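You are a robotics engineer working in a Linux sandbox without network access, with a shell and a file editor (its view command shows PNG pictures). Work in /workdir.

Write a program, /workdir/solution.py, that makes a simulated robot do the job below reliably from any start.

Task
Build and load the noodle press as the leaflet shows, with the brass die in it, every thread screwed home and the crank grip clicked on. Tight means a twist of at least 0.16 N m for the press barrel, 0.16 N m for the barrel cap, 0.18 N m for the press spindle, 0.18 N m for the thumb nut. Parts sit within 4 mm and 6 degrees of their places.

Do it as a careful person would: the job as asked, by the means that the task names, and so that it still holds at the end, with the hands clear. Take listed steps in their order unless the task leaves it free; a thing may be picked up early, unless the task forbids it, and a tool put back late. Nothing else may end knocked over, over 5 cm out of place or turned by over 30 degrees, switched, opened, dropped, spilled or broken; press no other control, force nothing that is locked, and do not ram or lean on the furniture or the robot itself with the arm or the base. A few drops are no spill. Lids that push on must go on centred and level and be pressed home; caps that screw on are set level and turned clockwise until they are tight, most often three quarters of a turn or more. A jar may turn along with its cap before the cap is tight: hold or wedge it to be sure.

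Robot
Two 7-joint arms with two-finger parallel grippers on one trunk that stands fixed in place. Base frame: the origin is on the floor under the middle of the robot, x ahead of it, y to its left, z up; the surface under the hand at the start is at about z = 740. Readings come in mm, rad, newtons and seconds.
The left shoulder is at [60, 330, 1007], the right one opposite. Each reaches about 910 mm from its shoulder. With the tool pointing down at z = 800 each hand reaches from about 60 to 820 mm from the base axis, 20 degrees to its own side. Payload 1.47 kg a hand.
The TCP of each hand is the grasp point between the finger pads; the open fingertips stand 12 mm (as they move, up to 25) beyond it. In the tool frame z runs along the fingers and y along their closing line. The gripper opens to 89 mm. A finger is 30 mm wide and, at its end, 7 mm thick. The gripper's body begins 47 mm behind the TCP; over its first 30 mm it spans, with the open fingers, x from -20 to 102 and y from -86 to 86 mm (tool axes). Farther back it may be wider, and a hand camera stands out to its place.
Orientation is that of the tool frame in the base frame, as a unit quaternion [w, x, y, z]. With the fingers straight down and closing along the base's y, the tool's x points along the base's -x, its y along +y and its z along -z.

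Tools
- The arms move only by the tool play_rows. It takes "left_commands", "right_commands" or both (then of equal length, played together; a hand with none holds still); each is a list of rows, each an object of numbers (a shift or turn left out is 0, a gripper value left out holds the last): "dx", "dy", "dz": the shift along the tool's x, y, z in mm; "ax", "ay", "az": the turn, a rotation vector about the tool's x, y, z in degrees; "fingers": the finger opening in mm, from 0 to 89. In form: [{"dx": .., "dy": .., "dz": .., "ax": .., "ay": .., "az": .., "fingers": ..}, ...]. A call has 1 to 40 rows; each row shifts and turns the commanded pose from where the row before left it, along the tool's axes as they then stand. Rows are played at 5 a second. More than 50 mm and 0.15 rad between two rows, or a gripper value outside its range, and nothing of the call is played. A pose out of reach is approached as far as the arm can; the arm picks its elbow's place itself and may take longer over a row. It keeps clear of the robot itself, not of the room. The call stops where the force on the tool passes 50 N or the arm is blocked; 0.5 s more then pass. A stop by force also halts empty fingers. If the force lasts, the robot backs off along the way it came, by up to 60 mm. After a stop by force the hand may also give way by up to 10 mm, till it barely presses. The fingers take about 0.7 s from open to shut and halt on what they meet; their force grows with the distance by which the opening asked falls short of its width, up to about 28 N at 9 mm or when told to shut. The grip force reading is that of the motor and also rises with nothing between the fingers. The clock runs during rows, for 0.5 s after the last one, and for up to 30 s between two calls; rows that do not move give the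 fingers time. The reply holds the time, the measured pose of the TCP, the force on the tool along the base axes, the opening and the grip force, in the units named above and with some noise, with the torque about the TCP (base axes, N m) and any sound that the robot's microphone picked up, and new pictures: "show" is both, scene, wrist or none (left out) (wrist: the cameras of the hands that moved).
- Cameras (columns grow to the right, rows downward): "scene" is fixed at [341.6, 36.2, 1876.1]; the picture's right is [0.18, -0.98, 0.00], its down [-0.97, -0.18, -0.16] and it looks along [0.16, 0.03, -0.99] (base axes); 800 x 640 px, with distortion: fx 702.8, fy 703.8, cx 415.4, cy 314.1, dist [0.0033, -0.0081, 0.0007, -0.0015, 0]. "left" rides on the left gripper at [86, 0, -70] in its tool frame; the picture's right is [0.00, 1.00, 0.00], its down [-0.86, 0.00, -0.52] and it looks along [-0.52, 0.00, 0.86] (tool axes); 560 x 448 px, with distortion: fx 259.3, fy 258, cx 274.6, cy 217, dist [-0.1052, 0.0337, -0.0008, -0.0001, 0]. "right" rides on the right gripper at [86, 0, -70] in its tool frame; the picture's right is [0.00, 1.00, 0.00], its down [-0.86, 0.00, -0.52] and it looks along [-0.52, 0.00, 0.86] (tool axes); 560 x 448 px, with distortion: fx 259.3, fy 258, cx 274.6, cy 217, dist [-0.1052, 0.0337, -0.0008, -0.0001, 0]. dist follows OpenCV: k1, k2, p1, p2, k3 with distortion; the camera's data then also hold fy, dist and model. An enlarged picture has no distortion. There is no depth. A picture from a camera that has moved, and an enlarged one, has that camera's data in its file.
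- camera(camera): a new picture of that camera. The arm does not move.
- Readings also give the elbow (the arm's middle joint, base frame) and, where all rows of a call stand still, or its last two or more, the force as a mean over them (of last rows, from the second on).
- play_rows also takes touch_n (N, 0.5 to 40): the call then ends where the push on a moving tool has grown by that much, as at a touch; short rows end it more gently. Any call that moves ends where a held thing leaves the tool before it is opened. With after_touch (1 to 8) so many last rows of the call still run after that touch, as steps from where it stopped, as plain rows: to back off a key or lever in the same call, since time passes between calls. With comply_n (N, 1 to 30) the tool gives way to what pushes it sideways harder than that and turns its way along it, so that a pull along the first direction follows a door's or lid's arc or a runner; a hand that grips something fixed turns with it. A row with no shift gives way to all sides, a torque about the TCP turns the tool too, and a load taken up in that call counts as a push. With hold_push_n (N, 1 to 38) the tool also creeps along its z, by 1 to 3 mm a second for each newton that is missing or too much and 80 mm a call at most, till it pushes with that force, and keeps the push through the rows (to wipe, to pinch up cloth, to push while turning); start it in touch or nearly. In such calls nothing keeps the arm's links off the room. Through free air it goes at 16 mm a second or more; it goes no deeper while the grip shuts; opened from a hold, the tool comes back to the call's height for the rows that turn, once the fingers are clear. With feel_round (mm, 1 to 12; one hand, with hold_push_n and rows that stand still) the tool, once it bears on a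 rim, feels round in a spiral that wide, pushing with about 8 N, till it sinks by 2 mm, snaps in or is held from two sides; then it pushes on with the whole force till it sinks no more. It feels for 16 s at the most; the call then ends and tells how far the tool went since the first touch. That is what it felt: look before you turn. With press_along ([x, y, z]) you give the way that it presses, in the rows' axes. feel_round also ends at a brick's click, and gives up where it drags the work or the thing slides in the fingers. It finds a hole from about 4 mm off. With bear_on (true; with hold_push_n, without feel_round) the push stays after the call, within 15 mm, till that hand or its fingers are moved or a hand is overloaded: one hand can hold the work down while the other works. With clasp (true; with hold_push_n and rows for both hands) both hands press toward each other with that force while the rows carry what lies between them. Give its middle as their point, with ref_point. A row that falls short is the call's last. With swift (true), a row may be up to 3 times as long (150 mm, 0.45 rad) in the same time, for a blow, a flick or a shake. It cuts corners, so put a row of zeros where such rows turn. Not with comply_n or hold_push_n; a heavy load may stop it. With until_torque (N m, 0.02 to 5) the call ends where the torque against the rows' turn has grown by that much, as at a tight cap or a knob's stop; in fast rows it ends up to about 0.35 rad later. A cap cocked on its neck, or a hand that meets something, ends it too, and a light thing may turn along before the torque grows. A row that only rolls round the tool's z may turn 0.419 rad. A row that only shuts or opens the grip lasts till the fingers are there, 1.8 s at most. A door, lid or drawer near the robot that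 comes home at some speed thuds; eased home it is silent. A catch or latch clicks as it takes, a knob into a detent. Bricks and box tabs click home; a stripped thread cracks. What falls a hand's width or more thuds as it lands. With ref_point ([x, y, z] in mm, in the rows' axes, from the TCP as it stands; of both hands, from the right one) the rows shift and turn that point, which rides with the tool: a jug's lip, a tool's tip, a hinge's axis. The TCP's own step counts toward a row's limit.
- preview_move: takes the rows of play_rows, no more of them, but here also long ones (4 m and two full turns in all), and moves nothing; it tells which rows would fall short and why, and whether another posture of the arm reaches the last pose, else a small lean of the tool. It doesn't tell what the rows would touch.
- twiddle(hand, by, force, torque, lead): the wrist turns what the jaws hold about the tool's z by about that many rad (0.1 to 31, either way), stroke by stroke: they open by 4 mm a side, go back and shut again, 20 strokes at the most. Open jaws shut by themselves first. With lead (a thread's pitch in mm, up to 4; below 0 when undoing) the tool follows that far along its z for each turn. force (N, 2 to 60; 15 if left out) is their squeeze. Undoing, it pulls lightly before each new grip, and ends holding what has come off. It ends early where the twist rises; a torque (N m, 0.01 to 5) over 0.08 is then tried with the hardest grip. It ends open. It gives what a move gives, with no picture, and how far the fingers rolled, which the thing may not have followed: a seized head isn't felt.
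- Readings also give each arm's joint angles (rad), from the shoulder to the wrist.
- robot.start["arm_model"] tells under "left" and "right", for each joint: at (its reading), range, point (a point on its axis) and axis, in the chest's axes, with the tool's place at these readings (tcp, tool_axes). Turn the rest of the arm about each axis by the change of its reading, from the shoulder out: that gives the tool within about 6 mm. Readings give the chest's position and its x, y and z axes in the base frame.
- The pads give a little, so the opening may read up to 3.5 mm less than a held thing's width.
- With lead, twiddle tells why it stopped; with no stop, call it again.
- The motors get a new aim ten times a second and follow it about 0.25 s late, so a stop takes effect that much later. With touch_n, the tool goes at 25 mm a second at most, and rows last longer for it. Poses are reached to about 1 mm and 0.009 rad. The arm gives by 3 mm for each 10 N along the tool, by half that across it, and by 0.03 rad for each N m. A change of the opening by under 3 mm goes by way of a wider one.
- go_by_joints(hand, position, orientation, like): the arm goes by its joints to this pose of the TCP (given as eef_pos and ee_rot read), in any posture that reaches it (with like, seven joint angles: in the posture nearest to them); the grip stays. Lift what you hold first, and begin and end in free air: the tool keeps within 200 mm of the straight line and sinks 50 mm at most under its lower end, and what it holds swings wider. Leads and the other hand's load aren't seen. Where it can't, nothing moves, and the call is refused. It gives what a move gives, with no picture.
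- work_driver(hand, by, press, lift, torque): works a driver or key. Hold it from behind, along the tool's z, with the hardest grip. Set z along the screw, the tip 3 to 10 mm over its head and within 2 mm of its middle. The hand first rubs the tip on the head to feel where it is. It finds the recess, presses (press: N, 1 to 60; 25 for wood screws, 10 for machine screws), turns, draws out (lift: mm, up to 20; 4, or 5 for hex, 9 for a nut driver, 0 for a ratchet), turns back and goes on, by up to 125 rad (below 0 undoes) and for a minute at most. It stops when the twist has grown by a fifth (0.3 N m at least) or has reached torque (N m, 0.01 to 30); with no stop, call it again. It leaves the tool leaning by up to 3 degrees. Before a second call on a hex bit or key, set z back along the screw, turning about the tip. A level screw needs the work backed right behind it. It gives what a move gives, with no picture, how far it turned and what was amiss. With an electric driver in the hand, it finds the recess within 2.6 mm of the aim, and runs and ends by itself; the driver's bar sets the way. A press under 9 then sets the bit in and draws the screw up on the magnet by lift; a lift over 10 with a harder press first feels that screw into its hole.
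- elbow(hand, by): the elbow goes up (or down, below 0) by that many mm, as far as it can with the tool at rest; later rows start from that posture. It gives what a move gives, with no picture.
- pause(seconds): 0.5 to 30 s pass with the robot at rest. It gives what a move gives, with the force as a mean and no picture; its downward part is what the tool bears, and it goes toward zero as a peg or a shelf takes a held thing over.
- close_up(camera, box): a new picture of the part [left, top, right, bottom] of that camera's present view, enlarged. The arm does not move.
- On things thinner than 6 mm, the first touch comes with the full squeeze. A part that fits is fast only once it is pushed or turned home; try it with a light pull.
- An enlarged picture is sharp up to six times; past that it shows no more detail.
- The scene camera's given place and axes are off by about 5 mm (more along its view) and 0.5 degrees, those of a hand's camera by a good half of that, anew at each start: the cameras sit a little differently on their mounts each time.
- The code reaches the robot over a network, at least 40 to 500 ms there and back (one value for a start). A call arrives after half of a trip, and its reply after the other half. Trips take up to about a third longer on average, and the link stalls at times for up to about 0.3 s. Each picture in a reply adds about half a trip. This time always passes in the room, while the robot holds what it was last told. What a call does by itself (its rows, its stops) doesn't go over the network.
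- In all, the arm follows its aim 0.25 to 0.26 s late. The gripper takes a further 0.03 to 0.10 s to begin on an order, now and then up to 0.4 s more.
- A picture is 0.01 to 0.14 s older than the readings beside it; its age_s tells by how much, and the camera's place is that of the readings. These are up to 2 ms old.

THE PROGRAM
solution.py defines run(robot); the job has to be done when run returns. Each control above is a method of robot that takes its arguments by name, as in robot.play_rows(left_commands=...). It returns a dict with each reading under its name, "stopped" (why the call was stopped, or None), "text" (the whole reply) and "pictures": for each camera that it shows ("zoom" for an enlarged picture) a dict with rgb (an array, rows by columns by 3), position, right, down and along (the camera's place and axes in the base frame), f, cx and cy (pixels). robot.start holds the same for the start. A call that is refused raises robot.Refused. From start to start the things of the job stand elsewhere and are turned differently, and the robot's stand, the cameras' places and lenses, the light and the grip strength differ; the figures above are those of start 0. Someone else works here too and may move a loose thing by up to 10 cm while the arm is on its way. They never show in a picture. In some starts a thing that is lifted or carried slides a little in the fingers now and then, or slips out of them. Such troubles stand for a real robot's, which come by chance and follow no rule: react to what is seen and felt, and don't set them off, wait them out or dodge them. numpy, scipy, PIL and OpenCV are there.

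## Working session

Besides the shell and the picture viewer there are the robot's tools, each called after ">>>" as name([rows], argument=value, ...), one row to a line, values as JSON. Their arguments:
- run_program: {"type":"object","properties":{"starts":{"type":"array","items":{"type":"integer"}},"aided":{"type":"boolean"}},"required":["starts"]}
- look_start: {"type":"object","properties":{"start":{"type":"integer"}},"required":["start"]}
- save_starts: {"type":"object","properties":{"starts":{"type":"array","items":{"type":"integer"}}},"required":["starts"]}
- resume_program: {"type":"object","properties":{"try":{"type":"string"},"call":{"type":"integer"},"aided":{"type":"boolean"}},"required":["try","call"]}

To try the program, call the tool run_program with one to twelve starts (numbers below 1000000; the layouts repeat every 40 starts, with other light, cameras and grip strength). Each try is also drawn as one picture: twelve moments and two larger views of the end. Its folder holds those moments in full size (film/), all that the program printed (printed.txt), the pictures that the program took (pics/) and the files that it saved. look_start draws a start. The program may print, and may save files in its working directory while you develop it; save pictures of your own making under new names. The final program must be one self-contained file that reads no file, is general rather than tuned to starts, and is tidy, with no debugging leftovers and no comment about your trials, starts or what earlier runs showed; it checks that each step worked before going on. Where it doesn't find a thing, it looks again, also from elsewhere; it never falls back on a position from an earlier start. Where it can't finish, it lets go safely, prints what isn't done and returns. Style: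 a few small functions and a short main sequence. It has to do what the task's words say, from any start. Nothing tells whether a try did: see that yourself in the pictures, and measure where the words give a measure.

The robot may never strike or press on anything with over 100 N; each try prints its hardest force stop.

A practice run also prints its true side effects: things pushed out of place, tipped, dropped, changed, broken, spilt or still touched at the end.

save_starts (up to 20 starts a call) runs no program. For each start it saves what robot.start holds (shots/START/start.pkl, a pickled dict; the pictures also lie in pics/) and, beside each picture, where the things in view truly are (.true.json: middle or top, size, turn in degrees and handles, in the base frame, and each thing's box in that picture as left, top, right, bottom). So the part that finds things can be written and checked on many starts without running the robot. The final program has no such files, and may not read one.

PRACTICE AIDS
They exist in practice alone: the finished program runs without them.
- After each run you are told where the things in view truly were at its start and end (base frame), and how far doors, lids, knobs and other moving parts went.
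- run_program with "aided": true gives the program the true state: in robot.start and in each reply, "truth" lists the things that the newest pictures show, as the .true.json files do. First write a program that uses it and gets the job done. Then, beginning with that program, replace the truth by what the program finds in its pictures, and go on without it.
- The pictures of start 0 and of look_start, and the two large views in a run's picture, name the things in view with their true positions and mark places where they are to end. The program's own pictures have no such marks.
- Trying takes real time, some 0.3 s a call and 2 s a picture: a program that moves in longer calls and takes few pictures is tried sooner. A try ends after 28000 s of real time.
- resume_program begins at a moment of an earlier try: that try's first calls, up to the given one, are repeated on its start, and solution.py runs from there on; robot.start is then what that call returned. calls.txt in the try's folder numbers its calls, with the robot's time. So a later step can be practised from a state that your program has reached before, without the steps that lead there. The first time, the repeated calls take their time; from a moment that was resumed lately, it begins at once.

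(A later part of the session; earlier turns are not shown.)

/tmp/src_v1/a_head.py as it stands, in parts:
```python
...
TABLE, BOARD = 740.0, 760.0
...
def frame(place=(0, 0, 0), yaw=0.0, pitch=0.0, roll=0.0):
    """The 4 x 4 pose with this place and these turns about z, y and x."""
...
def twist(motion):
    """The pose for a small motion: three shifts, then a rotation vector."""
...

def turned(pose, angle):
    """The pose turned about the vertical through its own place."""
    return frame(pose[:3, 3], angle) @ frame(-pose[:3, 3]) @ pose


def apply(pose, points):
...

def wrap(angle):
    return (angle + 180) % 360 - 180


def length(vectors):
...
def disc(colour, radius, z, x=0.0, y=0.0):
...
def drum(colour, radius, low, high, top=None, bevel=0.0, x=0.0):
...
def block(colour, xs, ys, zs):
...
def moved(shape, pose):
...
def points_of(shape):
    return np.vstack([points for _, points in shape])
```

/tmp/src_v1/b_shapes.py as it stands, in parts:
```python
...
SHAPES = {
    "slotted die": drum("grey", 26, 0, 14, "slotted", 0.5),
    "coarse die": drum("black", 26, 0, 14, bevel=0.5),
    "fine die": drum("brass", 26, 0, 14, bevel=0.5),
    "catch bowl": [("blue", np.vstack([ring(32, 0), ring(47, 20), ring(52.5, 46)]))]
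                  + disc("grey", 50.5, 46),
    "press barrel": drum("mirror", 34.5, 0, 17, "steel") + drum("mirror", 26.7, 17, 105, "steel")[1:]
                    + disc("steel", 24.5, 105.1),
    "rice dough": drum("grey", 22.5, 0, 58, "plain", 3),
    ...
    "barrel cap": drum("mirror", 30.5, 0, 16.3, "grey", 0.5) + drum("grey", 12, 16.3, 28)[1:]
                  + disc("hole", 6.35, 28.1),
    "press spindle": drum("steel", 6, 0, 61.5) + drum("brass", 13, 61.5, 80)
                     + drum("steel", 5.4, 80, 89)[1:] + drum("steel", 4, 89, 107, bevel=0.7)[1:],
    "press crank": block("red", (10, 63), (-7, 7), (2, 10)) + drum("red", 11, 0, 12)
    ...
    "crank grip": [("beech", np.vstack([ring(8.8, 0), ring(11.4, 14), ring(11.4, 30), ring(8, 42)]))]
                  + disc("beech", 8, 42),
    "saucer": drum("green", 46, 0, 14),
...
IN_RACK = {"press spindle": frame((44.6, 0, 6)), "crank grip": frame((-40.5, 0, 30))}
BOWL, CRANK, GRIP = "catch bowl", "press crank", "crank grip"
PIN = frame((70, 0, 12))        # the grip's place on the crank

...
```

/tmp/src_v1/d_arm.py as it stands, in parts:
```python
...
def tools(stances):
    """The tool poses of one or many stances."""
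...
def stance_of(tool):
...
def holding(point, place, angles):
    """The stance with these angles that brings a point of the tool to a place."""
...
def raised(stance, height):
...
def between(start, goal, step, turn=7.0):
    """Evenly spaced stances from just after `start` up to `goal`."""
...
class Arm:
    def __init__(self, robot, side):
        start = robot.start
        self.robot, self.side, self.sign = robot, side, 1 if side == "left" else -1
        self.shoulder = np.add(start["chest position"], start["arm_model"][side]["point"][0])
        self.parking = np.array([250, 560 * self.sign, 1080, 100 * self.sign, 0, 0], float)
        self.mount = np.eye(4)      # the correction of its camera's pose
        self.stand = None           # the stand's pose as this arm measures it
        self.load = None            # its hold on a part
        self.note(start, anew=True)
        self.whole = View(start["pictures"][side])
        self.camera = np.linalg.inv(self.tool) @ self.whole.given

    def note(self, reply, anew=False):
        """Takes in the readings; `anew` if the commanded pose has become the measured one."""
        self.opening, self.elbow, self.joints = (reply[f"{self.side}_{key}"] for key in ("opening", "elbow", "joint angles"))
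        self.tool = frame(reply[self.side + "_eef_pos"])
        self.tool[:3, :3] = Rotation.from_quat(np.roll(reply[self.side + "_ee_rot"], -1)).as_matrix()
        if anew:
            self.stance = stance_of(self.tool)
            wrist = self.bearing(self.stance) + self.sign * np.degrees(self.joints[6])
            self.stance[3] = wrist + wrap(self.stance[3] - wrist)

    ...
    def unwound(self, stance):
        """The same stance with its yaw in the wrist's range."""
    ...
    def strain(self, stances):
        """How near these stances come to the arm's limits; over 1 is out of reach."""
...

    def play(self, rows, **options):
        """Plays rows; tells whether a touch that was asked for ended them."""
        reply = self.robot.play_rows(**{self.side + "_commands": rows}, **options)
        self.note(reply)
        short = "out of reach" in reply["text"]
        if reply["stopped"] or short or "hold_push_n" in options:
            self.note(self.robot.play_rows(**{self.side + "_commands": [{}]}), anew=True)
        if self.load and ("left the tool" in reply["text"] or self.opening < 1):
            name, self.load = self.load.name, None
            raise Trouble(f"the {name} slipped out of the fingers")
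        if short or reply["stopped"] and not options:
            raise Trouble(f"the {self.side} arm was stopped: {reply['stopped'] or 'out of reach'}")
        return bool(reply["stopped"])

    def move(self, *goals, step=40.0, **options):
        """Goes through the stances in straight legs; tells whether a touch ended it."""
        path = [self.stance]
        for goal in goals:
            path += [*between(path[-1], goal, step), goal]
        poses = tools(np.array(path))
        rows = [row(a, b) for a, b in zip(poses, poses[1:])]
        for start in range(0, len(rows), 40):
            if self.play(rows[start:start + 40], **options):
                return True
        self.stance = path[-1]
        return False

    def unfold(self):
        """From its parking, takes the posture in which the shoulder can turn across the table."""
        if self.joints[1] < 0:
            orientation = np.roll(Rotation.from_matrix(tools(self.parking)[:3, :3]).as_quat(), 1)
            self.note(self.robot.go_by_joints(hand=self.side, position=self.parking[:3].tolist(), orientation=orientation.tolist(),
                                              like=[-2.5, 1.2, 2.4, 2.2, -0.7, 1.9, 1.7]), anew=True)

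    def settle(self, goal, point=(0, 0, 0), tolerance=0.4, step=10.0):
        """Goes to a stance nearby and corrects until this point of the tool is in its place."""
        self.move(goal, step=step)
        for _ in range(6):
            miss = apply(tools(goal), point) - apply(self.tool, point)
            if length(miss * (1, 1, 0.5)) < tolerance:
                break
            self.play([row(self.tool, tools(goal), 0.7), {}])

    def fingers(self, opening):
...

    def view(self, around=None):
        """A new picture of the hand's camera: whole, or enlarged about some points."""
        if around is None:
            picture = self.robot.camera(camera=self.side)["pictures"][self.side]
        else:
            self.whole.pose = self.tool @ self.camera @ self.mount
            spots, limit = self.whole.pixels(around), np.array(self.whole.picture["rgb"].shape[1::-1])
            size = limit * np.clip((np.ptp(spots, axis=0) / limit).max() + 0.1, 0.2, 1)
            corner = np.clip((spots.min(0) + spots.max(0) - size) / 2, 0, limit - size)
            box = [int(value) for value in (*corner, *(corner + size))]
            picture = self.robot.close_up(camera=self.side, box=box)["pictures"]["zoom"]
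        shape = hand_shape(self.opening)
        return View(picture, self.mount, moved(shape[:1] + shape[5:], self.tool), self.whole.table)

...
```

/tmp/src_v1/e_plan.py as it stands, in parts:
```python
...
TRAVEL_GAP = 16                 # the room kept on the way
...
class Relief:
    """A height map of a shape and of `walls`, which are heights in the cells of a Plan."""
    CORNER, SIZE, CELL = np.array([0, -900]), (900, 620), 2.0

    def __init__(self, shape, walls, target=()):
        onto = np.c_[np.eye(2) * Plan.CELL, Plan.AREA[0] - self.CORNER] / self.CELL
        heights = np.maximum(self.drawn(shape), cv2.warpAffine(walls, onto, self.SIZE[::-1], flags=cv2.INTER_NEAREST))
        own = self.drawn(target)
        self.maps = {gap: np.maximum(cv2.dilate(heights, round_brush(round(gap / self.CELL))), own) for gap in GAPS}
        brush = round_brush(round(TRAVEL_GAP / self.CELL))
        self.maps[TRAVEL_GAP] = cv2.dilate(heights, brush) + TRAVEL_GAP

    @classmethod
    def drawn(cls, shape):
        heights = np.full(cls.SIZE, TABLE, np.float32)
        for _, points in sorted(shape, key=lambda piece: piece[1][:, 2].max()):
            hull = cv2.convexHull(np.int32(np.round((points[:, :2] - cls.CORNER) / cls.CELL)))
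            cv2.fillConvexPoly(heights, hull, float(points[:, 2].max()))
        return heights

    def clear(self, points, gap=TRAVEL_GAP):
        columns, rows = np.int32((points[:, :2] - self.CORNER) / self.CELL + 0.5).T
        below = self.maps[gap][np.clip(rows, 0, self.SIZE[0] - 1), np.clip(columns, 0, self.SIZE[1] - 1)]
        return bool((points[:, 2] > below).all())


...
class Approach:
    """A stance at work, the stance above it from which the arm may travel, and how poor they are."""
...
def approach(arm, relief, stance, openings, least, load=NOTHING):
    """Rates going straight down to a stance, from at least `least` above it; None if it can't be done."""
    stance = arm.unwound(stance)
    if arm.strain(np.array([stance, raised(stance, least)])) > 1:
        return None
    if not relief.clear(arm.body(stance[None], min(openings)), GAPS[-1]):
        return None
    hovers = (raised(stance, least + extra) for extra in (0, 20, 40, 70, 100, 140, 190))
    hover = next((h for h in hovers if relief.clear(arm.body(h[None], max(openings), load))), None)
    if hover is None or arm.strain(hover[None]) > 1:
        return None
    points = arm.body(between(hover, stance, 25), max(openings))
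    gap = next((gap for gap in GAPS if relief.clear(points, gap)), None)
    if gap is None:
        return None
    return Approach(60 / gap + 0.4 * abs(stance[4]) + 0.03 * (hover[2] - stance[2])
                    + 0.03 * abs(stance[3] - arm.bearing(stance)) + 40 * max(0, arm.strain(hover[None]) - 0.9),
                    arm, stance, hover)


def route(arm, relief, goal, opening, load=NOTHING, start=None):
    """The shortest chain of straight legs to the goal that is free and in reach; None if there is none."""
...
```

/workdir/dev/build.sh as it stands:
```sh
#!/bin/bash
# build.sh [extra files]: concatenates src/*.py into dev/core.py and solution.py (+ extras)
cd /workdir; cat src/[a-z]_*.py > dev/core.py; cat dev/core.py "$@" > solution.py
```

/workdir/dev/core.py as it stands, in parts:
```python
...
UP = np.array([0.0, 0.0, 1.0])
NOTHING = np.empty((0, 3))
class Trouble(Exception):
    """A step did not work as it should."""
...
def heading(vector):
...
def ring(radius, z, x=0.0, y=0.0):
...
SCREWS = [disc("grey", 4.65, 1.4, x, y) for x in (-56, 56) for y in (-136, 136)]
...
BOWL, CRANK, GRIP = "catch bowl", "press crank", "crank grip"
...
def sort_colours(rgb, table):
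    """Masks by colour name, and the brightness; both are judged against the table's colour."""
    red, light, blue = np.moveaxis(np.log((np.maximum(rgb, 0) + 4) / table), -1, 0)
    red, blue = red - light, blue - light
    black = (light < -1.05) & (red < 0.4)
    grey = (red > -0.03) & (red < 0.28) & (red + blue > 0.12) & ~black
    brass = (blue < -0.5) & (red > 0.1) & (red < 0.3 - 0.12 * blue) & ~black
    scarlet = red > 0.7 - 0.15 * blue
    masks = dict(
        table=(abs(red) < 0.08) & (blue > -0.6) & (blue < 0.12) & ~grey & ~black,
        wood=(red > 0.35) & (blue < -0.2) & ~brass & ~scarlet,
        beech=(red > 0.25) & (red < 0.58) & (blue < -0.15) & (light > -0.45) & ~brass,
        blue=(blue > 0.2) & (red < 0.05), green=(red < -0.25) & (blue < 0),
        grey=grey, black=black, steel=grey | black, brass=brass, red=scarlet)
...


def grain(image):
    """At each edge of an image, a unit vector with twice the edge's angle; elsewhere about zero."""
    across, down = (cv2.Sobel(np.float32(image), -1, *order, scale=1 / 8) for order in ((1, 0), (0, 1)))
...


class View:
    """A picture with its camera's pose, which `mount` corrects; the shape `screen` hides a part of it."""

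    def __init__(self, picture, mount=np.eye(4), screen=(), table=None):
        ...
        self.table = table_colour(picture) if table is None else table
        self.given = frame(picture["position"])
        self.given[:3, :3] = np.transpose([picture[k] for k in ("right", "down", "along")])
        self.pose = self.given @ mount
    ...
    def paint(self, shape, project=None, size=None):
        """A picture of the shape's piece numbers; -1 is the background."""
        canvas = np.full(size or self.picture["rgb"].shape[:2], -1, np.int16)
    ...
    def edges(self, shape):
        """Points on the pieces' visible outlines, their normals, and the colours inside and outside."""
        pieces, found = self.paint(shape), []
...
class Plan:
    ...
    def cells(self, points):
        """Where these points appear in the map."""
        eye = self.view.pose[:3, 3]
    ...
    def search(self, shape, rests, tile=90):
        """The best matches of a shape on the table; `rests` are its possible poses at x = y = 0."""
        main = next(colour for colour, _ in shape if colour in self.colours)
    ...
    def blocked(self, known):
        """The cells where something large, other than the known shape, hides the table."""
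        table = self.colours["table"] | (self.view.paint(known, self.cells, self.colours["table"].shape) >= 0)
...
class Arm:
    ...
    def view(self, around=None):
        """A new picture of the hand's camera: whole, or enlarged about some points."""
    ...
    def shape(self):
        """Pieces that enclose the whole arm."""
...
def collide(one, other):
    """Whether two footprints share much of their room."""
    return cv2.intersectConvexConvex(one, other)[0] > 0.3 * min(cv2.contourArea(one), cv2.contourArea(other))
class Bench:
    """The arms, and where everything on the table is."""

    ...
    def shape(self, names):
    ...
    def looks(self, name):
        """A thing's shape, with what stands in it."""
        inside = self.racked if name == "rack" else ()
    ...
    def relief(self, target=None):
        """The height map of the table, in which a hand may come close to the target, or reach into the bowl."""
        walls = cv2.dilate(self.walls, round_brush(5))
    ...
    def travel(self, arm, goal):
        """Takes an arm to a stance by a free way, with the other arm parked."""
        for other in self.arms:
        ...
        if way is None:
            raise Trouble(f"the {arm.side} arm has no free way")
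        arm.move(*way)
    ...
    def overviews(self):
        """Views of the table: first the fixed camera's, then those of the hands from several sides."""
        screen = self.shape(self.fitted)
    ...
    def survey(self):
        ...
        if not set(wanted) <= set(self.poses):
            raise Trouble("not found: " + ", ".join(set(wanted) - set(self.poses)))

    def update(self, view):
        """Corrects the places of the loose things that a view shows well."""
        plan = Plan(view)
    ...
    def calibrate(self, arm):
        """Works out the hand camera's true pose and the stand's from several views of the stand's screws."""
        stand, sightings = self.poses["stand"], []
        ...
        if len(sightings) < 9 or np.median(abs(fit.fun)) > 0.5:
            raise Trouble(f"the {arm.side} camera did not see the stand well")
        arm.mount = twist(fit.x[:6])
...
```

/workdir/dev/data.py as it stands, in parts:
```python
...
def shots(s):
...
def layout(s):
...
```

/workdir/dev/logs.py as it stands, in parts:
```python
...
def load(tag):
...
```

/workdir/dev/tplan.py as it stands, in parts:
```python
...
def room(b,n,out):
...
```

```bash
cd /workdir && python - <<'E'
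p='src/a_head.py'; s=open(p).read()
s=s.replace('''def turned(pose, angle):
    """The pose turned about the vertical through its own place."""
    return frame(pose[:3, 3], angle) @ frame(-pose[:3, 3]) @ pose
''','''def turned(pose, point, **angles):
    """The pose turned about the base's axes through a point of its own."""
    place = apply(pose, point)
    return frame(place, **angles) @ frame(-place) @ pose
''')
s=s.replace('''def wrap(angle):''','''def slant(pose):
    """By how much a pose is tipped from upright."""
    return np.degrees(np.arccos(np.clip(pose[2, 2], -1, 1)))


def wrap(angle):''')
s=s.replace('''    return np.vstack([points for _, points in shape])
''','''    return np.vstack([points for _, points in shape])


def middle(shape):
    points = points_of(shape)
    return (points.min(0) + points.max(0)) / 2


def resting(shape, pose, spot):
    """The pose shifted so that the shape has its middle over a spot and its lowest point at the spot's height."""
    lowest = apply(pose, points_of(shape))[:, 2].min()
    return frame(np.subtract(spot, (*apply(pose, middle(shape))[:2], lowest))) @ pose
''')
open(p,'w').write(s)

p='src/b_shapes.py'; s=open(p).read()
s=s.replace('''    "press barrel": drum("mirror", 34.5, 0, 17, "steel") + drum("mirror", 26.7, 17, 105, "steel")[1:]
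                    + disc("steel", 24.5, 105.1),''','''    "press barrel": drum("mirror", 34.5, 0, 17, "steel") + drum("mirror", 26.7, 17, 105, "steel")[1:]
                    + disc("steel", 24.5, 105.1),''')
s=s.replace('''                  + disc("hole", 6.35, 28.1),''','''                  + disc("hole", 6.35, 28.1) + disc("mirror", 27, -0.1),''')
s=s.replace('''drum("brass", 13, 61.5, 80)
                     + drum("steel", 5.4, 80, 89)[1:] + drum("steel", 4, 89, 107, bevel=0.7)[1:],''','''drum("brass", 12.6, 61.5, 79.5)
                     + drum("steel", 5.2, 79.5, 88.5)[1:] + drum("steel", 3.9, 88.5, 106.5, bevel=0.7)[1:],''')
s=s.replace('''                  + disc("beech", 8, 42),''','''                  + disc("beech", 8, 42) + disc("beech", 8.8, 0) + disc("hole", 4.5, -0.1),''')
s=s.replace('''BOWL, CRANK, GRIP = "catch bowl", "press crank", "crank grip"
''','''BOWL, BARREL, SPINDLE, CRANK, GRIP = "catch bowl", "press barrel", "press spindle", "press crank", "crank grip"
REVERSIBLE = ("slotted die", "coarse die", "fine die", "rice dough", "thumb nut")     # alike at both ends
SUNK = ("rice dough", "press piston")                                                 # these go into the barrel
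WALLS = block("wall", (-700, 700), (740, 1100), (0, 900))       # beside the table, in the stand's frame
''')
open(p,'w').write(s)
E
cat > src/c_vision.py <<'E'
# ---------------------------------------------------------------- seeing

def first(items):
    return items[0]


def best_of(matches, count):
    return sorted(matches, key=first, reverse=True)[:count]


def round_brush(radius):
    return cv2.getStructuringElement(cv2.MORPH_ELLIPSE, (2 * radius + 1,) * 2)


def table_colour(picture):
    rgb = picture["rgb"][::3, ::3].reshape(-1, 3) + 4.0
    return np.median(rgb[(rgb[:, 1] > np.maximum(rgb[:, 0], 40)) & (rgb[:, 1] > 1.1 * rgb[:, 2])], 0)


def sort_colours(rgb, table):
    """Masks by colour name, and the brightness; both are judged against the table's colour."""
    red, light, blue = np.moveaxis(np.log((np.maximum(rgb, 0) + 4) / table), -1, 0)
    red, blue = red - light, blue - light
    black = (light < -1.05) & (red < 0.4)
    grey = (red > -0.03) & (red < 0.28) & (red + blue > 0.12) & ~black
    brass = (blue < -0.5) & (red > 0.1) & (red < 0.3 - 0.12 * blue) & ~black
    scarlet = red > 0.7 - 0.15 * blue
    masks = dict(
        table=(abs(red) < 0.08) & (blue > -0.6) & (blue < 0.12) & ~grey & ~black,
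        wood=(red > 0.35) & (blue < -0.2) & ~brass & ~scarlet,
        beech=(red > 0.25) & (red < 0.58) & (blue < -0.15) & (light > -0.45) & ~brass,
        blue=(blue > 0.2) & (red < 0.05), green=(red < -0.25) & (blue < 0),
        grey=grey, black=black, steel=grey | black, brass=brass, red=scarlet)
    return masks, np.float32(np.nan_to_num(light))


def grain(image):
    """At each edge of an image, a unit vector with twice the edge's angle; elsewhere about zero."""
    across, down = (cv2.Sobel(np.float32(image), -1, *order, scale=1 / 8) for order in ((1, 0), (0, 1)))
    slope = np.nan_to_num(np.atleast_3d(across + 1j * down))
    vector = (slope ** 2).sum(-1) / ((abs(slope) ** 2).sum(-1) + 0.04 ** 2)
    return np.dstack([vector.real, vector.imag])


class View:
    """A picture with its camera's pose, which `mount` corrects; the shape `screen` hides a part of it."""

    def __init__(self, picture, mount=np.eye(4), screen=(), table=None):
        self.picture, self.screen = picture, screen
        self.table = table_colour(picture) if table is None else table
        self.given = frame(picture["position"])
        self.given[:3, :3] = np.transpose([picture[k] for k in ("right", "down", "along")])
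        self.pose = self.given @ mount

    def pixels(self, points):
        lens = self.picture
        local = apply(np.linalg.inv(self.pose), points)
        depth = np.maximum(local[..., 2], 0.5 * length(local[..., :2]) + 1e-6)
        x, y = local[..., 0] / depth, local[..., 1] / depth
        k1, k2, p1, p2, k3 = lens.get("dist", np.zeros(5))
        r2 = x * x + y * y
        scale = 1 + r2 * (k1 + r2 * (k2 + r2 * k3))
        u = x * scale + 2 * p1 * x * y + p2 * (r2 + 2 * x * x)
        v = y * scale + 2 * p2 * x * y + p1 * (r2 + 2 * y * y)
        return np.stack([lens["f"] * u + lens["cx"], lens.get("fy", lens["f"]) * v + lens["cy"]], -1)

    def paint(self, shape, project=None, size=None):
        """A picture of the shape's piece numbers; -1 is the background."""
        canvas = np.full(size or self.picture["rgb"].shape[:2], -1, np.int16)
        distance = [length(points.mean(0) - self.pose[:3, 3]) for _, points in shape]
        for i in np.argsort(distance)[::-1]:
            corners = np.clip((project or self.pixels)(shape[i][1]), -3000, 3000)
            cv2.fillConvexPoly(canvas, cv2.convexHull(np.int32(corners * 16)), int(i), shift=4)
        return canvas

    def cover(self, shape):
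        return cv2.dilate(np.uint8(self.paint(shape) >= 0), round_brush(int(self.picture["f"] / 100))) > 0

    @functools.cached_property
    def covered(self):
        return self.cover(self.screen)

    def edges(self, shape):
        """Points on the pieces' visible outlines, their normals, and the colours inside and outside."""
        pieces, found = self.paint(shape), []
        for i, (_, corners) in enumerate(shape):
            hull = cv2.convexHull(np.float32(self.pixels(corners)), returnPoints=False)[:, 0]
            loop = corners[np.append(hull, hull[0])]
            run = np.append(0, np.cumsum(length(np.diff(self.pixels(loop), axis=0))))
            steps = np.linspace(0, run[-1], max(12, int(run[-1] / 4)), endpoint=False)
            points = np.transpose([np.interp(steps, run, axis) for axis in loop.T])
            spots = self.pixels(points)
            normals = (np.roll(spots, -1, 0) - np.roll(spots, 1, 0))[:, ::-1] * (1, -1)
            normals /= length(normals)[:, None] + 1e-9
            inside, outside = (map_coordinates(pieces, (spots + by * normals).T[::-1], order=0, cval=-1)
                               for by in (-1.5, 2.5))
            shown = (inside == i) & ~map_coordinates(self.covered, spots.T[::-1], order=0)
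            found.append([values[shown] for values in (points, normals, inside, outside)])
        points, normals, inside, outside = map(np.concatenate, zip(*found))
        names = np.array([colour for colour, _ in shape] + [""])
        return points, normals, names[inside], names[outside]

    def evidence(self, points, normals, inside, outside, offsets):
        """How clear an edge of the right colours lies at these offsets in pixels along each normal."""
        where = np.float32(self.pixels(points)[:, None] + offsets[:, None] * normals[:, None])
        smooth = cv2.GaussianBlur(np.float32(self.picture["rgb"]), (0, 0), 0.7)
        lines = cv2.remap(smooth, where, None, cv2.INTER_CUBIC, borderMode=cv2.BORDER_REPLICATE)
        slope = length(gaussian_filter1d(lines, 1.5, axis=1, order=1))
        peaks = (slope > np.roll(slope, 1, 1)) & (slope >= np.roll(slope, -1, 1))
        peaks = peaks * slope ** 2 / (slope ** 2 + 2.0 ** 2)
        for colour, mask in sort_colours(lines, self.table)[0].items():
            inner, outer = (inside == colour)[:, None], (outside == colour)[:, None]
            agrees = (np.roll(mask, 5, 1) == inner) & (np.roll(mask, -5, 1) == outer)
            peaks = np.where((inner | outer) & ~agrees, 0.4 * peaks, peaks)
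        return peaks


def refine(views, shape, pose, spans, pivot=None):
    """Fits the shape's outlines to the edges in the views: (share of them found, pose).

    `spans` tells how far it may shift along and turn about the axes of the frame `pivot`."""
    pivot = frame(pose[:3, 3]) if pivot is None else pivot
    free = np.diag(np.array(spans, float))[np.flatnonzero(spans)]
    count = min(41, int(5000 ** (1 / len(free))) | 1)
    trials = np.array(list(itertools.product(np.linspace(-1, 1, count), repeat=len(free))))
    scale = np.mean([view.picture["f"] / length(apply(pose, middle(shape)) - view.pose[:3, 3]) for view in views])

    def motion(amounts):
        return pivot @ twist(amounts @ free) @ np.linalg.inv(pivot)

    def slopes_in(view, points, normals, *_):
        shifts = [view.pixels(apply(motion(0.1 * unit), points)) - view.pixels(points) for unit in np.eye(len(free))]
        return 10 * (shifts * normals).sum(-1).T

    for coarse in (True, True, False):
        outlines = [(view, view.edges(moved(shape, pose))) for view in views]
        outlines = [(view, outline) for view, outline in outlines if len(outline[0]) >= 10]
        if not outlines:
            return 0.0, pose
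        slopes = np.vstack([slopes_in(view, *outline) for view, outline in outlines])
        reach = int(abs(slopes).sum(1).max() + scale + 5)
        offsets = np.arange(-2 * reach, 2 * reach + 1) / 2
        edges = np.vstack([view.evidence(*outline, offsets) for view, outline in outlines])
        amounts = np.zeros(len(free))
        if coarse:
            blurred = gaussian_filter1d(edges, max(2, 0.8 * scale, 2 * abs(slopes).max() / count), axis=1)
            cells = np.int32(2 * (trials @ slopes.T + reach) + 0.5)
            amounts = trials[blurred[np.arange(len(slopes)), cells].sum(1).argmax()]
        for width in np.maximum(0.8, scale * np.repeat([0.6, 0.4], 5)):
            pull = edges * np.exp(-0.5 * ((offsets - (slopes @ amounts)[:, None]) / width) ** 2)
            weights, aims = pull.max(1), pull @ offsets / (pull.sum(1) + 1e-9)
            stiffness = (slopes.T * weights) @ slopes + 10 * width ** 2 * np.eye(len(free))
            amounts = np.linalg.solve(stiffness, (slopes.T * weights) @ aims)
        pose = motion(amounts) @ pose
    return weights.mean(), pose


class Plan:
    """A view, less what `hidden` covers, redrawn as a map of the plane at a level and sorted into colours."""
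    AREA, CELL = np.array([[180, -690], [1080, 690]]), 1.5

    def __init__(self, view, hidden=(), level=TABLE):
        self.view, self.level = view, level
        cells = np.meshgrid(*[np.arange(*span, self.CELL) for span in self.AREA.T])
        where = np.float32(view.pixels(np.dstack([*cells, np.full_like(cells[0], level)])))
        rgb = np.where(view.cover([*view.screen, *hidden])[..., None], np.nan, np.float32(view.picture["rgb"]))
        rgb = cv2.remap(rgb, where, None, cv2.INTER_LINEAR, borderValue=(np.nan,) * 3)
        masks, light = sort_colours(rgb, view.table)
        layers = {name: np.uint8(mask) for name, mask in masks.items()}
        small, white = round_brush(2), masks["grey"] & (light > 0)
        inside = cv2.erode(cv2.morphologyEx(layers["grey"], cv2.MORPH_CLOSE, small), small)
        marked = cv2.dilate((cv2.morphologyEx(light, cv2.MORPH_BLACKHAT, small) > 0.16) & inside, round_brush(6))
        self.layers = layers | dict(
            slotted=marked & (white | inside), plain=white & (1 - marked), grain=grain(np.log(rgb + 25)),
            mirror=np.float32(0.6 * masks["table"] + masks["steel"]),
            ground=np.uint8(masks["table"] | masks["wood"] & ~masks["beech"] | masks["green"]),
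            hole=np.uint8(light < cv2.GaussianBlur(light, (0, 0), 6) - 0.15))

    def cells(self, points):
        """Where these points appear in the map."""
        eye = self.view.pose[:3, 3]
        rays = points - eye
        places = eye[:2] + rays[..., :2] * (eye[2] - self.level) / np.maximum(-rays[..., 2:], 20)
        return (places - self.AREA[0]) / self.CELL

    def scores(self, shape, margin):
        """How well the shape's colours and outlines match, up to 1, at each shift by up to `margin` cells."""
        outline = self.cells(points_of(shape))
        low = outline.min(0).astype(int) - 6
        size = outline.max(0).astype(int) + 7 - low
        if size.max() > 400:
            return np.zeros((2 * margin + 1,) * 2)
        pieces = self.view.paint(shape, lambda points: self.cells(points) - low, tuple(size[::-1]))
        body = np.uint8(pieces >= 0)
        border = cv2.dilate(body, round_brush(5)) - cv2.dilate(body, round_brush(1))
        masks = {}
        for i in np.unique(pieces)[1:]:
            masks[shape[i][0]] = masks.get(shape[i][0], False) | (pieces == i)

        def share(layer, mask):
            window = cv2.warpAffine(self.layers[layer], np.c_[np.eye(2), margin - low], tuple(size + 2 * margin))
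            return cv2.matchTemplate(window, mask.astype(window.dtype), cv2.TM_CCORR) / float((mask ** 2).sum())

        colours = np.average([share(*pair) for pair in masks.items()], 0, [mask.sum() ** 0.5 for mask in masks.values()])
        colours *= 0.3 + 0.7 * share("table" if "wood" in masks else "ground", border)
        return np.sqrt(np.maximum(colours, 0) * np.maximum(share("grain", grain(pieces)), 0))

    def slide(self, shape, pose, reach):
        """Slides the shape by up to `reach` to where it matches best: (score, pose)."""
        eye = self.view.pose[2, 3]
        gain = (eye - self.level) / max(eye - apply(pose, middle(shape))[2], 20) / self.CELL
        margin = int(reach * gain)
        _, best, _, cell = cv2.minMaxLoc(self.scores(moved(shape, pose), margin))
        return best, frame((*(np.array(cell) - margin) / gain, 0)) @ pose

    def search(self, shape, rests, tile=90):
        """The best matches of a shape on the table; `rests` are its possible poses at x = y = 0."""
        window, centre = (int(1.5 * tile / self.CELL),) * 2, middle(shape)
        colours = {colour for colour, _ in shape} - {"hole", "mirror"}
        likely = np.minimum(cv2.blur(np.float32(sum(self.layers[colour] for colour in colours)), window) / 0.006,
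                            cv2.blur(np.float32(self.layers["ground"]), window) / 0.25)
        found = []
        for spot in itertools.product(*[np.arange(low + tile / 2, high, tile) for low, high in self.AREA.T]):
            poses = [frame((*spot, 0)) @ rest for rest in rests]
            if map_coordinates(likely, self.cells(apply(poses[0], centre))[::-1, None], order=0)[0] > 1:
                found += best_of([self.slide(shape, pose, 0.6 * tile) for pose in poses], 1)
        for turn in (8, 3) if len(rests) > 1 else (0,):
            found = [max((self.slide(shape, turned(pose, centre, yaw=by), 12) for by in {-turn, 0, turn}), key=first)
                     for _, pose in best_of(found, 8)]
        return found

    def blocked(self, known):
        """The cells where something large, other than the known shape, hides the table."""
        table = self.layers["table"] | (self.view.paint(known, self.cells, self.layers["table"].shape) >= 0)
        other = 1 - cv2.morphologyEx(table, cv2.MORPH_OPEN, round_brush(6))
        large = cv2.morphologyEx(other, cv2.MORPH_OPEN, np.ones((53, 53), np.uint8))
        for _ in range(30):
            large = cv2.dilate(large, None) & other
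        return large


def triangulate(plans, shape, pose, reach):
    """Shifts the shape by up to `reach` each way to where it matches all plans best: (score, pose)."""
    shifts = reach * np.mgrid[-1:1:21j, -1:1:21j, -1:1:21j].reshape(3, -1).T
    place, total = apply(pose, middle(shape)), 0
    for plan in plans:
        moves = plan.cells(place + shifts) - plan.cells(place)
        margin = int(abs(moves).max()) + 1
        total += map_coordinates(plan.scores(moved(shape, pose), margin), (moves + margin).T[::-1], order=1)
    return total.max() / len(plans), frame(shifts[total.argmax()]) @ pose


def locate(views, shape, starts):
    """Finds a shape's place and attitude in views from several sides, from rough poses: (quality, pose)."""
    centre = middle(shape)
    plans = [Plan(view, level=apply(starts[0], centre)[2]) for view in views]
    found = [triangulate(plans, shape, pose, 30) for pose in starts]
    for step, count in ((20, 5), (20, 5), (10, 4), (10, 4), (5, 3), (5, 3)):
        turns = [{}] + [{axis: by} for axis in ("yaw", "pitch", "roll") for by in (-step, step)]
        found = [max((triangulate(plans, shape, turned(pose, centre, **turn), 10) for turn in turns), key=first)
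                 for _, pose in best_of(found, count)]
    fits = []
    for score, pose in found:
        quality, pose = refine(views, shape, pose, (2, 2, 2, 4, 4, 4), frame(apply(pose, centre)))
        fits.append((np.sqrt(score * quality), pose))
    return max(fits, key=first)
E
cat > dev/tdet2.py <<'E'
"""detection on all overview pictures of logs + start pictures: good/bad scores"""
import sys,time,core
from logs import *
from data import *
def rests(name):
    yaws = {"stand": (-8, 0, 8), "rack": range(0, 360, 15), "press crank": range(0, 360, 15)}.get(name, (0,))
    return [resting(SHAPES[name],frame(yaw=yaw),(0, 0, TABLE)) for yaw in yaws]
def pics():
    for t in (1,2,5,6,7,8,9,10):
        V,_=load(f'022_start{t}'); ls=[l for l in V if 'overviews' in l['by'] and l['picture']['rgb'].shape[1]==800]
        for l in ls[:1]+ls[1:][-1:]: yield f'L{t}',l['v'],l['truth']
    for s in (0,3,4,11,12,13,14,15,16,17,18,19):
        d,o=shots(s); yield f'S{s}',View(o['scene'][0]),layout(s)
TN={'saucer':'dough saucer','rack':'spindle rack'}
names=[n for n in SHAPES if n not in IN_RACK] if len(sys.argv)<2 else sys.argv[1:]
res={}
for tag,v,L in pics():
    t0=time.time(); plan=Plan(v)
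    for n in names:
        sh=SHAPES[n]; t=L.get(TN.get(n,n))
        if n=='rack':
            sh=sh+[p for k in IN_RACK for p in moved(SHAPES[k],IN_RACK[k]) if p[1][:,2].max()>30]
            if 'press spindle' in L and 'crank grip' in L: t=dict(centre=(np.array(L['press spindle']['centre'])+L['crank grip']['centre'])/2,foot_top_z=[740])
        if n=='stand' and 'dough saucer' in L: t=dict(centre=np.array(L['dough saucer']['centre'])+[25,230,0],foot_top_z=[740])
        if t is None or t['foot_top_z'][0]>745: res.setdefault(n,[]).append((tag,-.011,0,'')); continue
        f=plan.search(sh,rests(n))
        c=np.array(t['centre'][:2]); pos=lambda P: apply(P,middle(sh))[:2]
        good=max([a for a,P in f if length(pos(P)-c)<22]+[0])
        bad=max([(a,tuple(pos(P).round())) for a,P in f if length(pos(P)-c)>=35]+[(0,(0,0))])
        who=min(L,key=lambda k:length(np.array(L[k]['centre'][:2])-bad[1])); who=who if length(np.array(L[who]['centre'][:2])-bad[1])<45 else '?'
        res.setdefault(n,[]).append((tag,good,bad[0],who))
print(' '*16,' '.join(f'{r[0]:>3}' for r in res[names[0]]))
for n,v in res.items():
    print(f'{n:13}good',' '.join(f'{int(r[1]*99):2d} ' for r in v)); print(' '*13+'bad ',' '.join(f'{int(r[2]*99):2d}'+(' ?'[r[3]=='?']) for r in v))
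E
bash dev/build.sh; cd dev; export OMP_NUM_THREADS=1; (python tdet2.py "slotted die" "coarse die" "fine die" "catch bowl" "press barrel" "rice dough" "press piston" "barrel cap" "thumb nut" stand > /tmp/o1 2>&1 & python tdet2.py "press crank" saucer rack > /tmp/o2 2>&1; wait); cat /tmp/o1 /tmp/o2
```

```text
Still running in the background as job /tmp/bash_jobs.1000/0983e536d152 (pid 4566).
```

```bash
cd /workdir && python - <<'E'
p='src/d_arm.py'; s=open(p).read()
s=s.replace("self.parking = np.array([250, 560 * self.sign, 1080, 100 * self.sign, 0, 0], float)","self.parking = np.array([180, 470 * self.sign, 1150, 120 * self.sign, 0, 0], float)")
s=s.replace('''        self.opening, self.elbow, self.joints = (reply[f"{self.side}_{key}"] for key in ("opening", "elbow", "joint angles"))
''','''        self.opening, self.elbow = reply[self.side + "_opening"], reply[self.side + "_elbow"]
''').replace('np.degrees(self.joints[6])','np.degrees(reply[self.side + "_joint angles"][6])')
a=s.index('    def play(self'); b=s.index('    def move(self')
s=s[:a]+'''    def play(self, rows, **options):
        """Plays rows; tells whether a touch that was asked for ended them."""
        reply = self.robot.play_rows(**{self.side + "_commands": rows}, **options)
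        self.note(reply)
        why = "out of reach" if "out of reach" in reply["text"] else reply["stopped"]
        if why or "hold_push_n" in options:
            self.note(self.robot.play_rows(**{self.side + "_commands": [{}]}), anew=True)
        if self.load and self.opening < self.load.width - 5:
            hold, self.load = self.load, None
            for _ in range(3):      # the robot halts the next calls too, until the fingers are open
                self.note(self.robot.play_rows(**{self.side + "_commands": [{"fingers": hold.width + 5}]}), anew=True)
            raise Trouble(f"the {hold.name} slipped out of the fingers")
        if why and (not options or "reach" in why or "left the tool" in why):
            raise Trouble(f"the {self.side} arm was stopped: {why}")
        return bool(why)

'''+s[b:]
a=s.index('    def unfold(self'); b=s.index('    def settle(self')
s=s[:a]+'''    def unfold(self):
        """Takes the posture, elbow up, in which the arm can swing across the whole table."""
        place, turn = [300, 330 * self.sign, 1150], Rotation.from_matrix(tools(np.zeros(6))[:3, :3])
        self.note(self.robot.go_by_joints(hand=self.side, position=place, orientation=np.roll(turn.as_quat(), 1).tolist(),
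                                          like=[0, -0.7, 0, 2.1, 0, 1.6, 0]), anew=True)

    def rise(self, height):
        """Goes straight up to a height, as far as the arm reaches."""
        way = between(self.stance, raised(self.stance, max(height - self.stance[2], 0)), 20)
        self.move([self.stance, *(stance for stance in way if self.strain(stance[None]) < 1)][-1], step=15)

'''+s[b:]
s=s.replace('''    def view(self, around=None):''','''    def view(self, around=None, screen=()):''')
s=s.replace('''moved(shape[:1] + shape[5:], self.tool), self.whole.table)''','''[*moved(shape[:1] + shape[5:], self.tool), *screen], self.whole.table)''')
open(p,'w').write(s)

p='src/e_plan.py'; s=open(p).read()
s=s.replace('''    def clear(self, points, gap=TRAVEL_GAP):
        columns, rows = np.int32((points[:, :2] - self.CORNER) / self.CELL + 0.5).T
        below = self.maps[gap][np.clip(rows, 0, self.SIZE[0] - 1), np.clip(columns, 0, self.SIZE[1] - 1)]
        return bool((points[:, 2] > below).all())
''','''    @classmethod
    def read(cls, heights, points):
        columns, rows = np.int32((points[:, :2] - cls.CORNER) / cls.CELL + 0.5).T
        return heights[np.clip(rows, 0, cls.SIZE[0] - 1), np.clip(columns, 0, cls.SIZE[1] - 1)]

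    def clear(self, points, gap=TRAVEL_GAP):
        return bool((points[:, 2] > self.read(self.maps[gap], points)).all())
''')
s=s.replace('''    if arm.strain(np.array([stance, raised(stance, least)])) > 1:
''','''    if abs(stance[4]) > 66 or abs(stance[5]) > 35 or arm.strain(np.array([stance, raised(stance, least)])) > 1:
''')
s=s.replace('''    return Approach(60 / gap + 0.4 * abs(stance[4]) + 0.03 * (hover[2] - stance[2])
''','''    return Approach(60 / gap + 0.4 * abs(stance[4]) + 1.5 * abs(stance[5]) + 0.03 * (hover[2] - stance[2])
''')
open(p,'w').write(s)
E
cat > src/f_bench.py <<'E'
# ---------------------------------------------------------------- knowing the table

FAR = 740                       # the leaflet and the starch stand beyond this x
ALL_ROUND = range(0, 360, 15)
SURE = {"stand": 0.5, "rack": 0.55, CRANK: 0.55, BARREL: 0.62}      # scores that need no second look


def rests(name, fallen=False):
    """The ways in which a thing stands on the table, or may lie there after a fall, as poses at x = y = 0."""
    turns = [(yaw, 0) for yaw in {"stand": (-8, 0, 8), "rack": ALL_ROUND, CRANK: ALL_ROUND}.get(name, (0,))]
    if fallen:
        rolls = {CRANK: (100, -100), BARREL: (95,), "press piston": (90, 128), "barrel cap": (90, 148)}.get(name, (90,))
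        turns += [(0, 180), *itertools.product(ALL_ROUND, rolls)]
    return [resting(SHAPES[name], frame(yaw=yaw, roll=roll), (0, 0, TABLE)) for yaw, roll in turns]


def tidied(name, pose):
    """A measured pose in its plain form: exactly upright if it is nearly so, else tipped about its own y."""
    centre = middle(SHAPES[name])
    axis = pose[:3, 2] * (-1 if name in REVERSIBLE and slant(pose) > 90 else 1)
    tipped = np.degrees(np.arccos(np.clip(axis[2], -1, 1)))
    if name == CRANK and tipped > 3:
        return pose
    turn = frame(apply(pose, centre), heading(pose[:3, 0] if name == CRANK else axis), tipped * (tipped > 3))
    pose = turn @ frame(-centre)
    if tipped <= 3 and abs(pose[2, 3] - TABLE) < 2.5:
        pose[2, 3] = TABLE
    return pose


def footprint(name, pose):
    return cv2.convexHull(np.float32(apply(pose, points_of(SHAPES[name]))[:, :2]))


def collide(one, other):
    """Whether two footprints share much of their room."""
    return cv2.intersectConvexConvex(one, other)[0] > 0.3 * min(cv2.contourArea(one), cv2.contourArea(other))


class Bench:
    """The arms, and where everything on the table is."""

    def __init__(self, robot):
        self.robot, self.arms = robot, [Arm(robot, side) for side in ("left", "right")]
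        self.poses = {}
        self.offset = np.zeros(3)   # the correction of the fixed camera's place
        self.fitted = []            # the parts that are in their places
        self.racked = set(IN_RACK)  # the parts that still stand in the rack
        self.busy = None            # the part that is being handled
        self.turned = 0.0           # by how many rad it has been screwed
        x, y = np.meshgrid(*[np.arange(*span, Plan.CELL) for span in Plan.AREA.T])
        self.tall = np.uint8(x > FAR)               # where something tall may stand
        self.slopes = np.where(y > -200, 2.2, 100)  # the leaflet, on the left, leans back

    def shape(self, names):
        return [piece for name in names if name in self.poses for piece in moved(SHAPES[name], self.poses[name])]

    def looks(self, name):
        """A thing's shape, with what stands in it."""
        inside = [moved(SHAPES[part], IN_RACK[part]) for part in self.racked if name == "rack"]
        return SHAPES[name] + [piece for shape in inside for piece in shape if piece[1][:, 2].max() > 30]

    def relief(self, target=None):
        """The height map of the table, in which a hand may come close to the target, or reach into the bowl."""
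        tall = cv2.dilate(self.tall, round_brush(5))
        tall = np.float32(tall * np.minimum(TABLE + self.slopes * Plan.CELL * np.cumsum(tall, axis=1), 1020))
        walls = moved(WALLS, self.poses.get("stand", np.eye(4)))
        return Relief(self.shape(set(self.poses) - {target}) + walls, tall, self.shape({target} - {BOWL}))

    def nearest(self, place):
        return min(self.arms, key=lambda arm: length(arm.shoulder - place))

    def travel(self, arm, goal):
        """Takes an arm to a stance by a free way, with the other arm parked."""
        for other in self.arms:
            if other is not arm:
                self.park(other)
        way = route(arm, self.relief(), arm.unwound(goal), arm.opening, arm.load.points() if arm.load else NOTHING)
        if way is None:
            raise Trouble(f"the {arm.side} arm has no free way")
        arm.move(*way)

    def park(self, arm):
        if length(arm.stance - arm.parking) > 10:
            arm.rise(TABLE + 200)
            self.travel(arm, arm.parking)

    def face(self, arm, place, point, turn):
        """Brings a point of the tool to a place; the hand stays farther off, or leans over, as much as it must."""
        relief, bearing = self.relief(), arm.bearing(place)
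        for back, lean in itertools.product(range(0, 300, 20), range(0, 45, 4)):
            tool = tools(holding(np.add(point, back * UP), np.zeros(3), (turn, 0, 0)))
            stance = arm.unwound(stance_of(frame(place, bearing, -lean) @ tool))
            if arm.strain(stance[None]) < 0.96 and relief.clear(arm.body(stance[None], arm.opening)):
                self.travel(arm, stance)
                return arm.play([{}])
        raise Trouble(f"the {arm.side} hand can't get a view")

    def overviews(self):
        """Views of the table: first the fixed camera's, then those of the hands from several sides."""
        for arm in self.arms:
            self.park(arm)
        picture = self.robot.camera(camera="scene")["pictures"]["scene"]
        view = View(picture, screen=[piece for arm in self.arms for piece in arm.shape()])
        view.pose[:3, 3] += self.offset
        yield view
        for x, y, z, yaw in ((180, 470, 1150, 120), (470, 380, 1130, -125), (480, 200, 1150, 0)):
            for arm in self.arms:
                self.travel(arm, np.array([x, y * arm.sign, z, yaw * arm.sign, 0, 0]))
                yield arm.view()

    def survey(self, wanted):
        """Finds these things, which stand on the table, from as many views as it takes."""
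        fixed = {name: pose for name, pose in self.poses.items() if name not in {*wanted, *self.racked}}
        sightings = []
        for view in self.overviews():
            plan = Plan(view, self.shape(self.fitted))
            for name in wanted:
                sightings += [(score, name, pose) for score, pose in plan.search(self.looks(name), rests(name))]
            poses, doubt = dict(fixed), False
            for score, name, pose in sorted(sightings, key=first, reverse=True):
                taken = any(collide(footprint(name, pose), footprint(*thing)) for thing in poses.items())
                if score > 0.45 and name not in poses and not taken:
                    poses[name], doubt = pose, doubt or score < SURE.get(name, 0.65)
            self.learn(poses)
            self.tall &= plan.blocked(self.shape(self.poses))
            if set(wanted) <= set(poses) and not doubt:
                return
        if not set(wanted) <= set(self.poses):
            raise Trouble("not found: " + ", ".join(set(wanted) - set(self.poses)))

    def learn(self, poses):
        self.poses.update(poses)
        if "rack" in poses:
            self.poses.update({name: poses["rack"] @ IN_RACK[name] for name in self.racked})

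    def standing(self):
        """The loose things that stand on the table."""
        return [name for name, pose in self.poses.items() if abs(pose[2, 3] - TABLE) < 0.5 and slant(pose) < 1]

    def update(self, view):
        """Corrects the places of the loose things that a view shows well."""
        plan = Plan(view)
        matches = {name: plan.slide(self.looks(name), self.poses[name], 22) for name in self.standing()}
        self.learn({name: pose for name, (score, pose) in matches.items() if score > SURE.get(name, 0.65) - 0.1})

    def perch(self, view, shape, pose):
        """Moves a sighting on the table along its line of sight, onto what it would lie on."""
        place = apply(pose, middle(shape))
        ray = view.pose[:3, 3] - place
        shifts = np.arange(340, -1, -4)[:, None] * ray / ray[2]
        below = Relief.read(Relief.drawn(self.shape(self.poses)), place + shifts)
        return frame(shifts[np.argmax(below >= TABLE + shifts[:, 2])]) @ pose

    def inspect(self, name, pose):
        """Looks at a part that is roughly at this pose from three sides: (quality, pose)."""
        shape, views = SHAPES[name], []
        place = apply(pose, middle(shape))
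        arm, reach = self.nearest(place), length(points_of(shape) - middle(shape)).max() + 25
        arm.fingers(89)
        for turn in (-105, 0, 105):
            self.face(arm, place, (-30, 0, 150), turn)
            views.append(arm.view(ring(reach, *place[[2, 0, 1]])))
        others = [frame(place - apply(rest, middle(shape))) @ rest for rest in rests(name, fallen=True)]
        return locate(views, shape, [pose] + others)

    def find(self, name):
        """Searches for a part that may lie anywhere and anyhow, and takes a close look at the likely spots."""
        shape, tried = SHAPES[name], []
        known = [piece for piece in self.shape(self.poses) if piece[0] != "wood"]
        twins = [points.mean(0) for colour, points in known if colour in dict(shape)]
        for view in self.overviews():
            for hidden in (known, ()):
                for score, pose in best_of(Plan(view, hidden).search(shape, rests(name, fallen=True)), 2):
                    pose = self.perch(view, shape, pose)
                    place = apply(pose, middle(shape))
                    if score > 0.35 and all(length(place - other) > 25 for other in tried):
                        tried.append(place)
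                        quality, pose = self.inspect(name, pose)
                        if quality > 0.42 and all(length(apply(pose, middle(shape)) - twin) > 5 for twin in twins):
                            return tidied(name, pose)
        raise Trouble(f"the {name} is nowhere to be seen")

    def calibrate(self, arm):
        """Works out the hand camera's true pose and the stand's from several views of the stand's screws."""
        stand, sightings = self.poses["stand"], []
        for turn, *point in ((-125, -30, 70, 230), (-60, -20, -70, 170), (0, -40, 0, 230), (60, -20, 70, 170),
                             (125, -30, -70, 230)):
            self.face(arm, stand[:3, 3], point, turn)
            view = arm.view()
            plan = Plan(view)
            _, board = plan.slide(SHAPES["stand"], stand, 25)
            for screw in SCREWS:
                score, rough = plan.slide(screw, board, 12)
                quality, pose = refine([view], screw, rough, (2, 2, 0, 0, 0, 0))
                if score > 0.2 and quality > 0.5:
                    sightings.append((view, middle(screw), view.pixels(apply(pose, middle(screw)))))

        def misses(guess):
            found = [guess[:6] * np.repeat([0.02, 0.2], 3)]
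            for view, point, pixel in sightings:
                view.pose, place = view.given @ twist(guess[:6]), apply(stand @ frame((*guess[6:8], 0), guess[8]), point)
                found.append((view.pixels(place) - pixel) * length(place - view.pose[:3, 3]) / view.picture["f"])
            return np.concatenate(found)

        fit = least_squares(misses, np.zeros(9), loss="soft_l1", f_scale=0.3)
        if len(sightings) < 9 or np.median(abs(fit.fun)) > 0.5:
            raise Trouble(f"the {arm.side} camera did not see the stand well")
        arm.mount = twist(fit.x[:6])
        arm.stand = stand @ frame((*fit.x[6:8], 0), fit.x[8])
        shift = (arm.stand - stand)[:3, 3]
        self.offset += shift
        self.poses = {name: frame(shift) @ pose for name, pose in self.poses.items()} | {"stand": arm.stand}


E
cat /tmp/o1 /tmp/o2
```

```text
                  L1  L1  L2  L2  L5  L5  L6  L6  L7  L7  L8  L8  L9  L9 L10  S0  S3  S4 S11 S12 S13 S14 S15 S16 S17 S18 S19
slotted die  good 75  -1  76  74  69  65  76  76  74  -1  67  -1  81  -1  72  78  78  79  75  72  76  75  75  73  74  78  70 
             bad  44   0  51  50  47  47  56  58  50   0  55   0  49   0  45? 51  52  39  52  45  47  52  49  44  43  45  55 
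coarse die   good 83  -1  79  80  84  84  84  85  85  -1  82  -1  85  -1  82  84  85  82  84  80  84  77  86  69  86  86  71 
             bad  66   0  40? 40? 48? 47? 37  36  22?  0  22   0  50   0  26? 43  57? 55? 45  43? 35? 55? 46? 57? 62  37? 45?
fine die     good 88  -1  89  88  87  87  86  86  88  -1  87  87  90  -1  84  88  89  89  87  87  85  87  81  77  90  88  84 
             bad  33   0  33  34  34  34  33  33  32   0  34  34  34   0  31  33  34  33  36  36  34  30  21  32  33  36  34 
catch bowl   good 74  -1  76  75  70  67  79  78  72  -1  80  81  77  -1  80   0  56  50  33  75  72  72  69  76  81  59   0 
             bad  32?  0  31? 32? 32? 32? 34? 34? 33?  0  31? 30? 31?  0  28? 34? 31? 33? 34? 32  38? 33? 35? 36? 30? 31? 28?
press barrel good 74  56  62  61  63  63  61  61  68  58  63  62  69  69  65  68  66  69  67  66  69  63  69  66  79  65  60 
             bad  63  62  46  46  49  48  47? 47? 45  45  45? 43  59  41  43? 44  48? 52  46  49? 51  50  48? 63  70  51  38?
rice dough   good 83  84  78  78  80  80  81  80  80  80  81  81  81  80  77  41  82  79  80   0  79   0  81  79  76  81  78 
             bad  39  39  40  41  41  41  42  42  41  41  41  41  46  46  36  47  41  48  43  43  49  47  41  42  40  47  36?
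press piston good 80  81  80  80  81  83  80  80  83  82  82  81  79  78   0  78  80  73  51  80  80  73  80  33  81  45  82 
             bad  28  28  28  27  26  26  29  29  31  30  26  26  29  29  27  30  28  25? 29  30  30  27  28  29  28  29  28 
barrel cap   good 83  84  76  77  80  80  80  81  80  79  78  79  81  82   0  80  80  47  72  70  54  79  67  83  88  82  76 
             bad  53  41  52  52  49  41  53  53  56  44  51  52  52  48  51  54  54  53  52  51  54  52  55  51  54  55  50 
thumb nut    good 78  79  76  77  77  77  76  76  78  79  80  81  78  80  73  81  78  76  74  81  78  72   0  76  78  81  76 
             bad  46  46  47  47  43  42  41  41  39  40  39  39  44  45  40? 49  39  37  43  45  45  41  45  43  50  49  42?
stand        good 62  27  58  58  70  70  68  70  -1  27  66  57  63  27  68  61  38  52  42  63  38  63  51  56  -1  62  53 
             bad  28? 21? 27? 27? 33? 25? 37? 37?  0  21? 30? 27? 32? 19? 33? 31? 23? 27? 28? 32? 26? 34? 32? 30?  0  34? 30?
```

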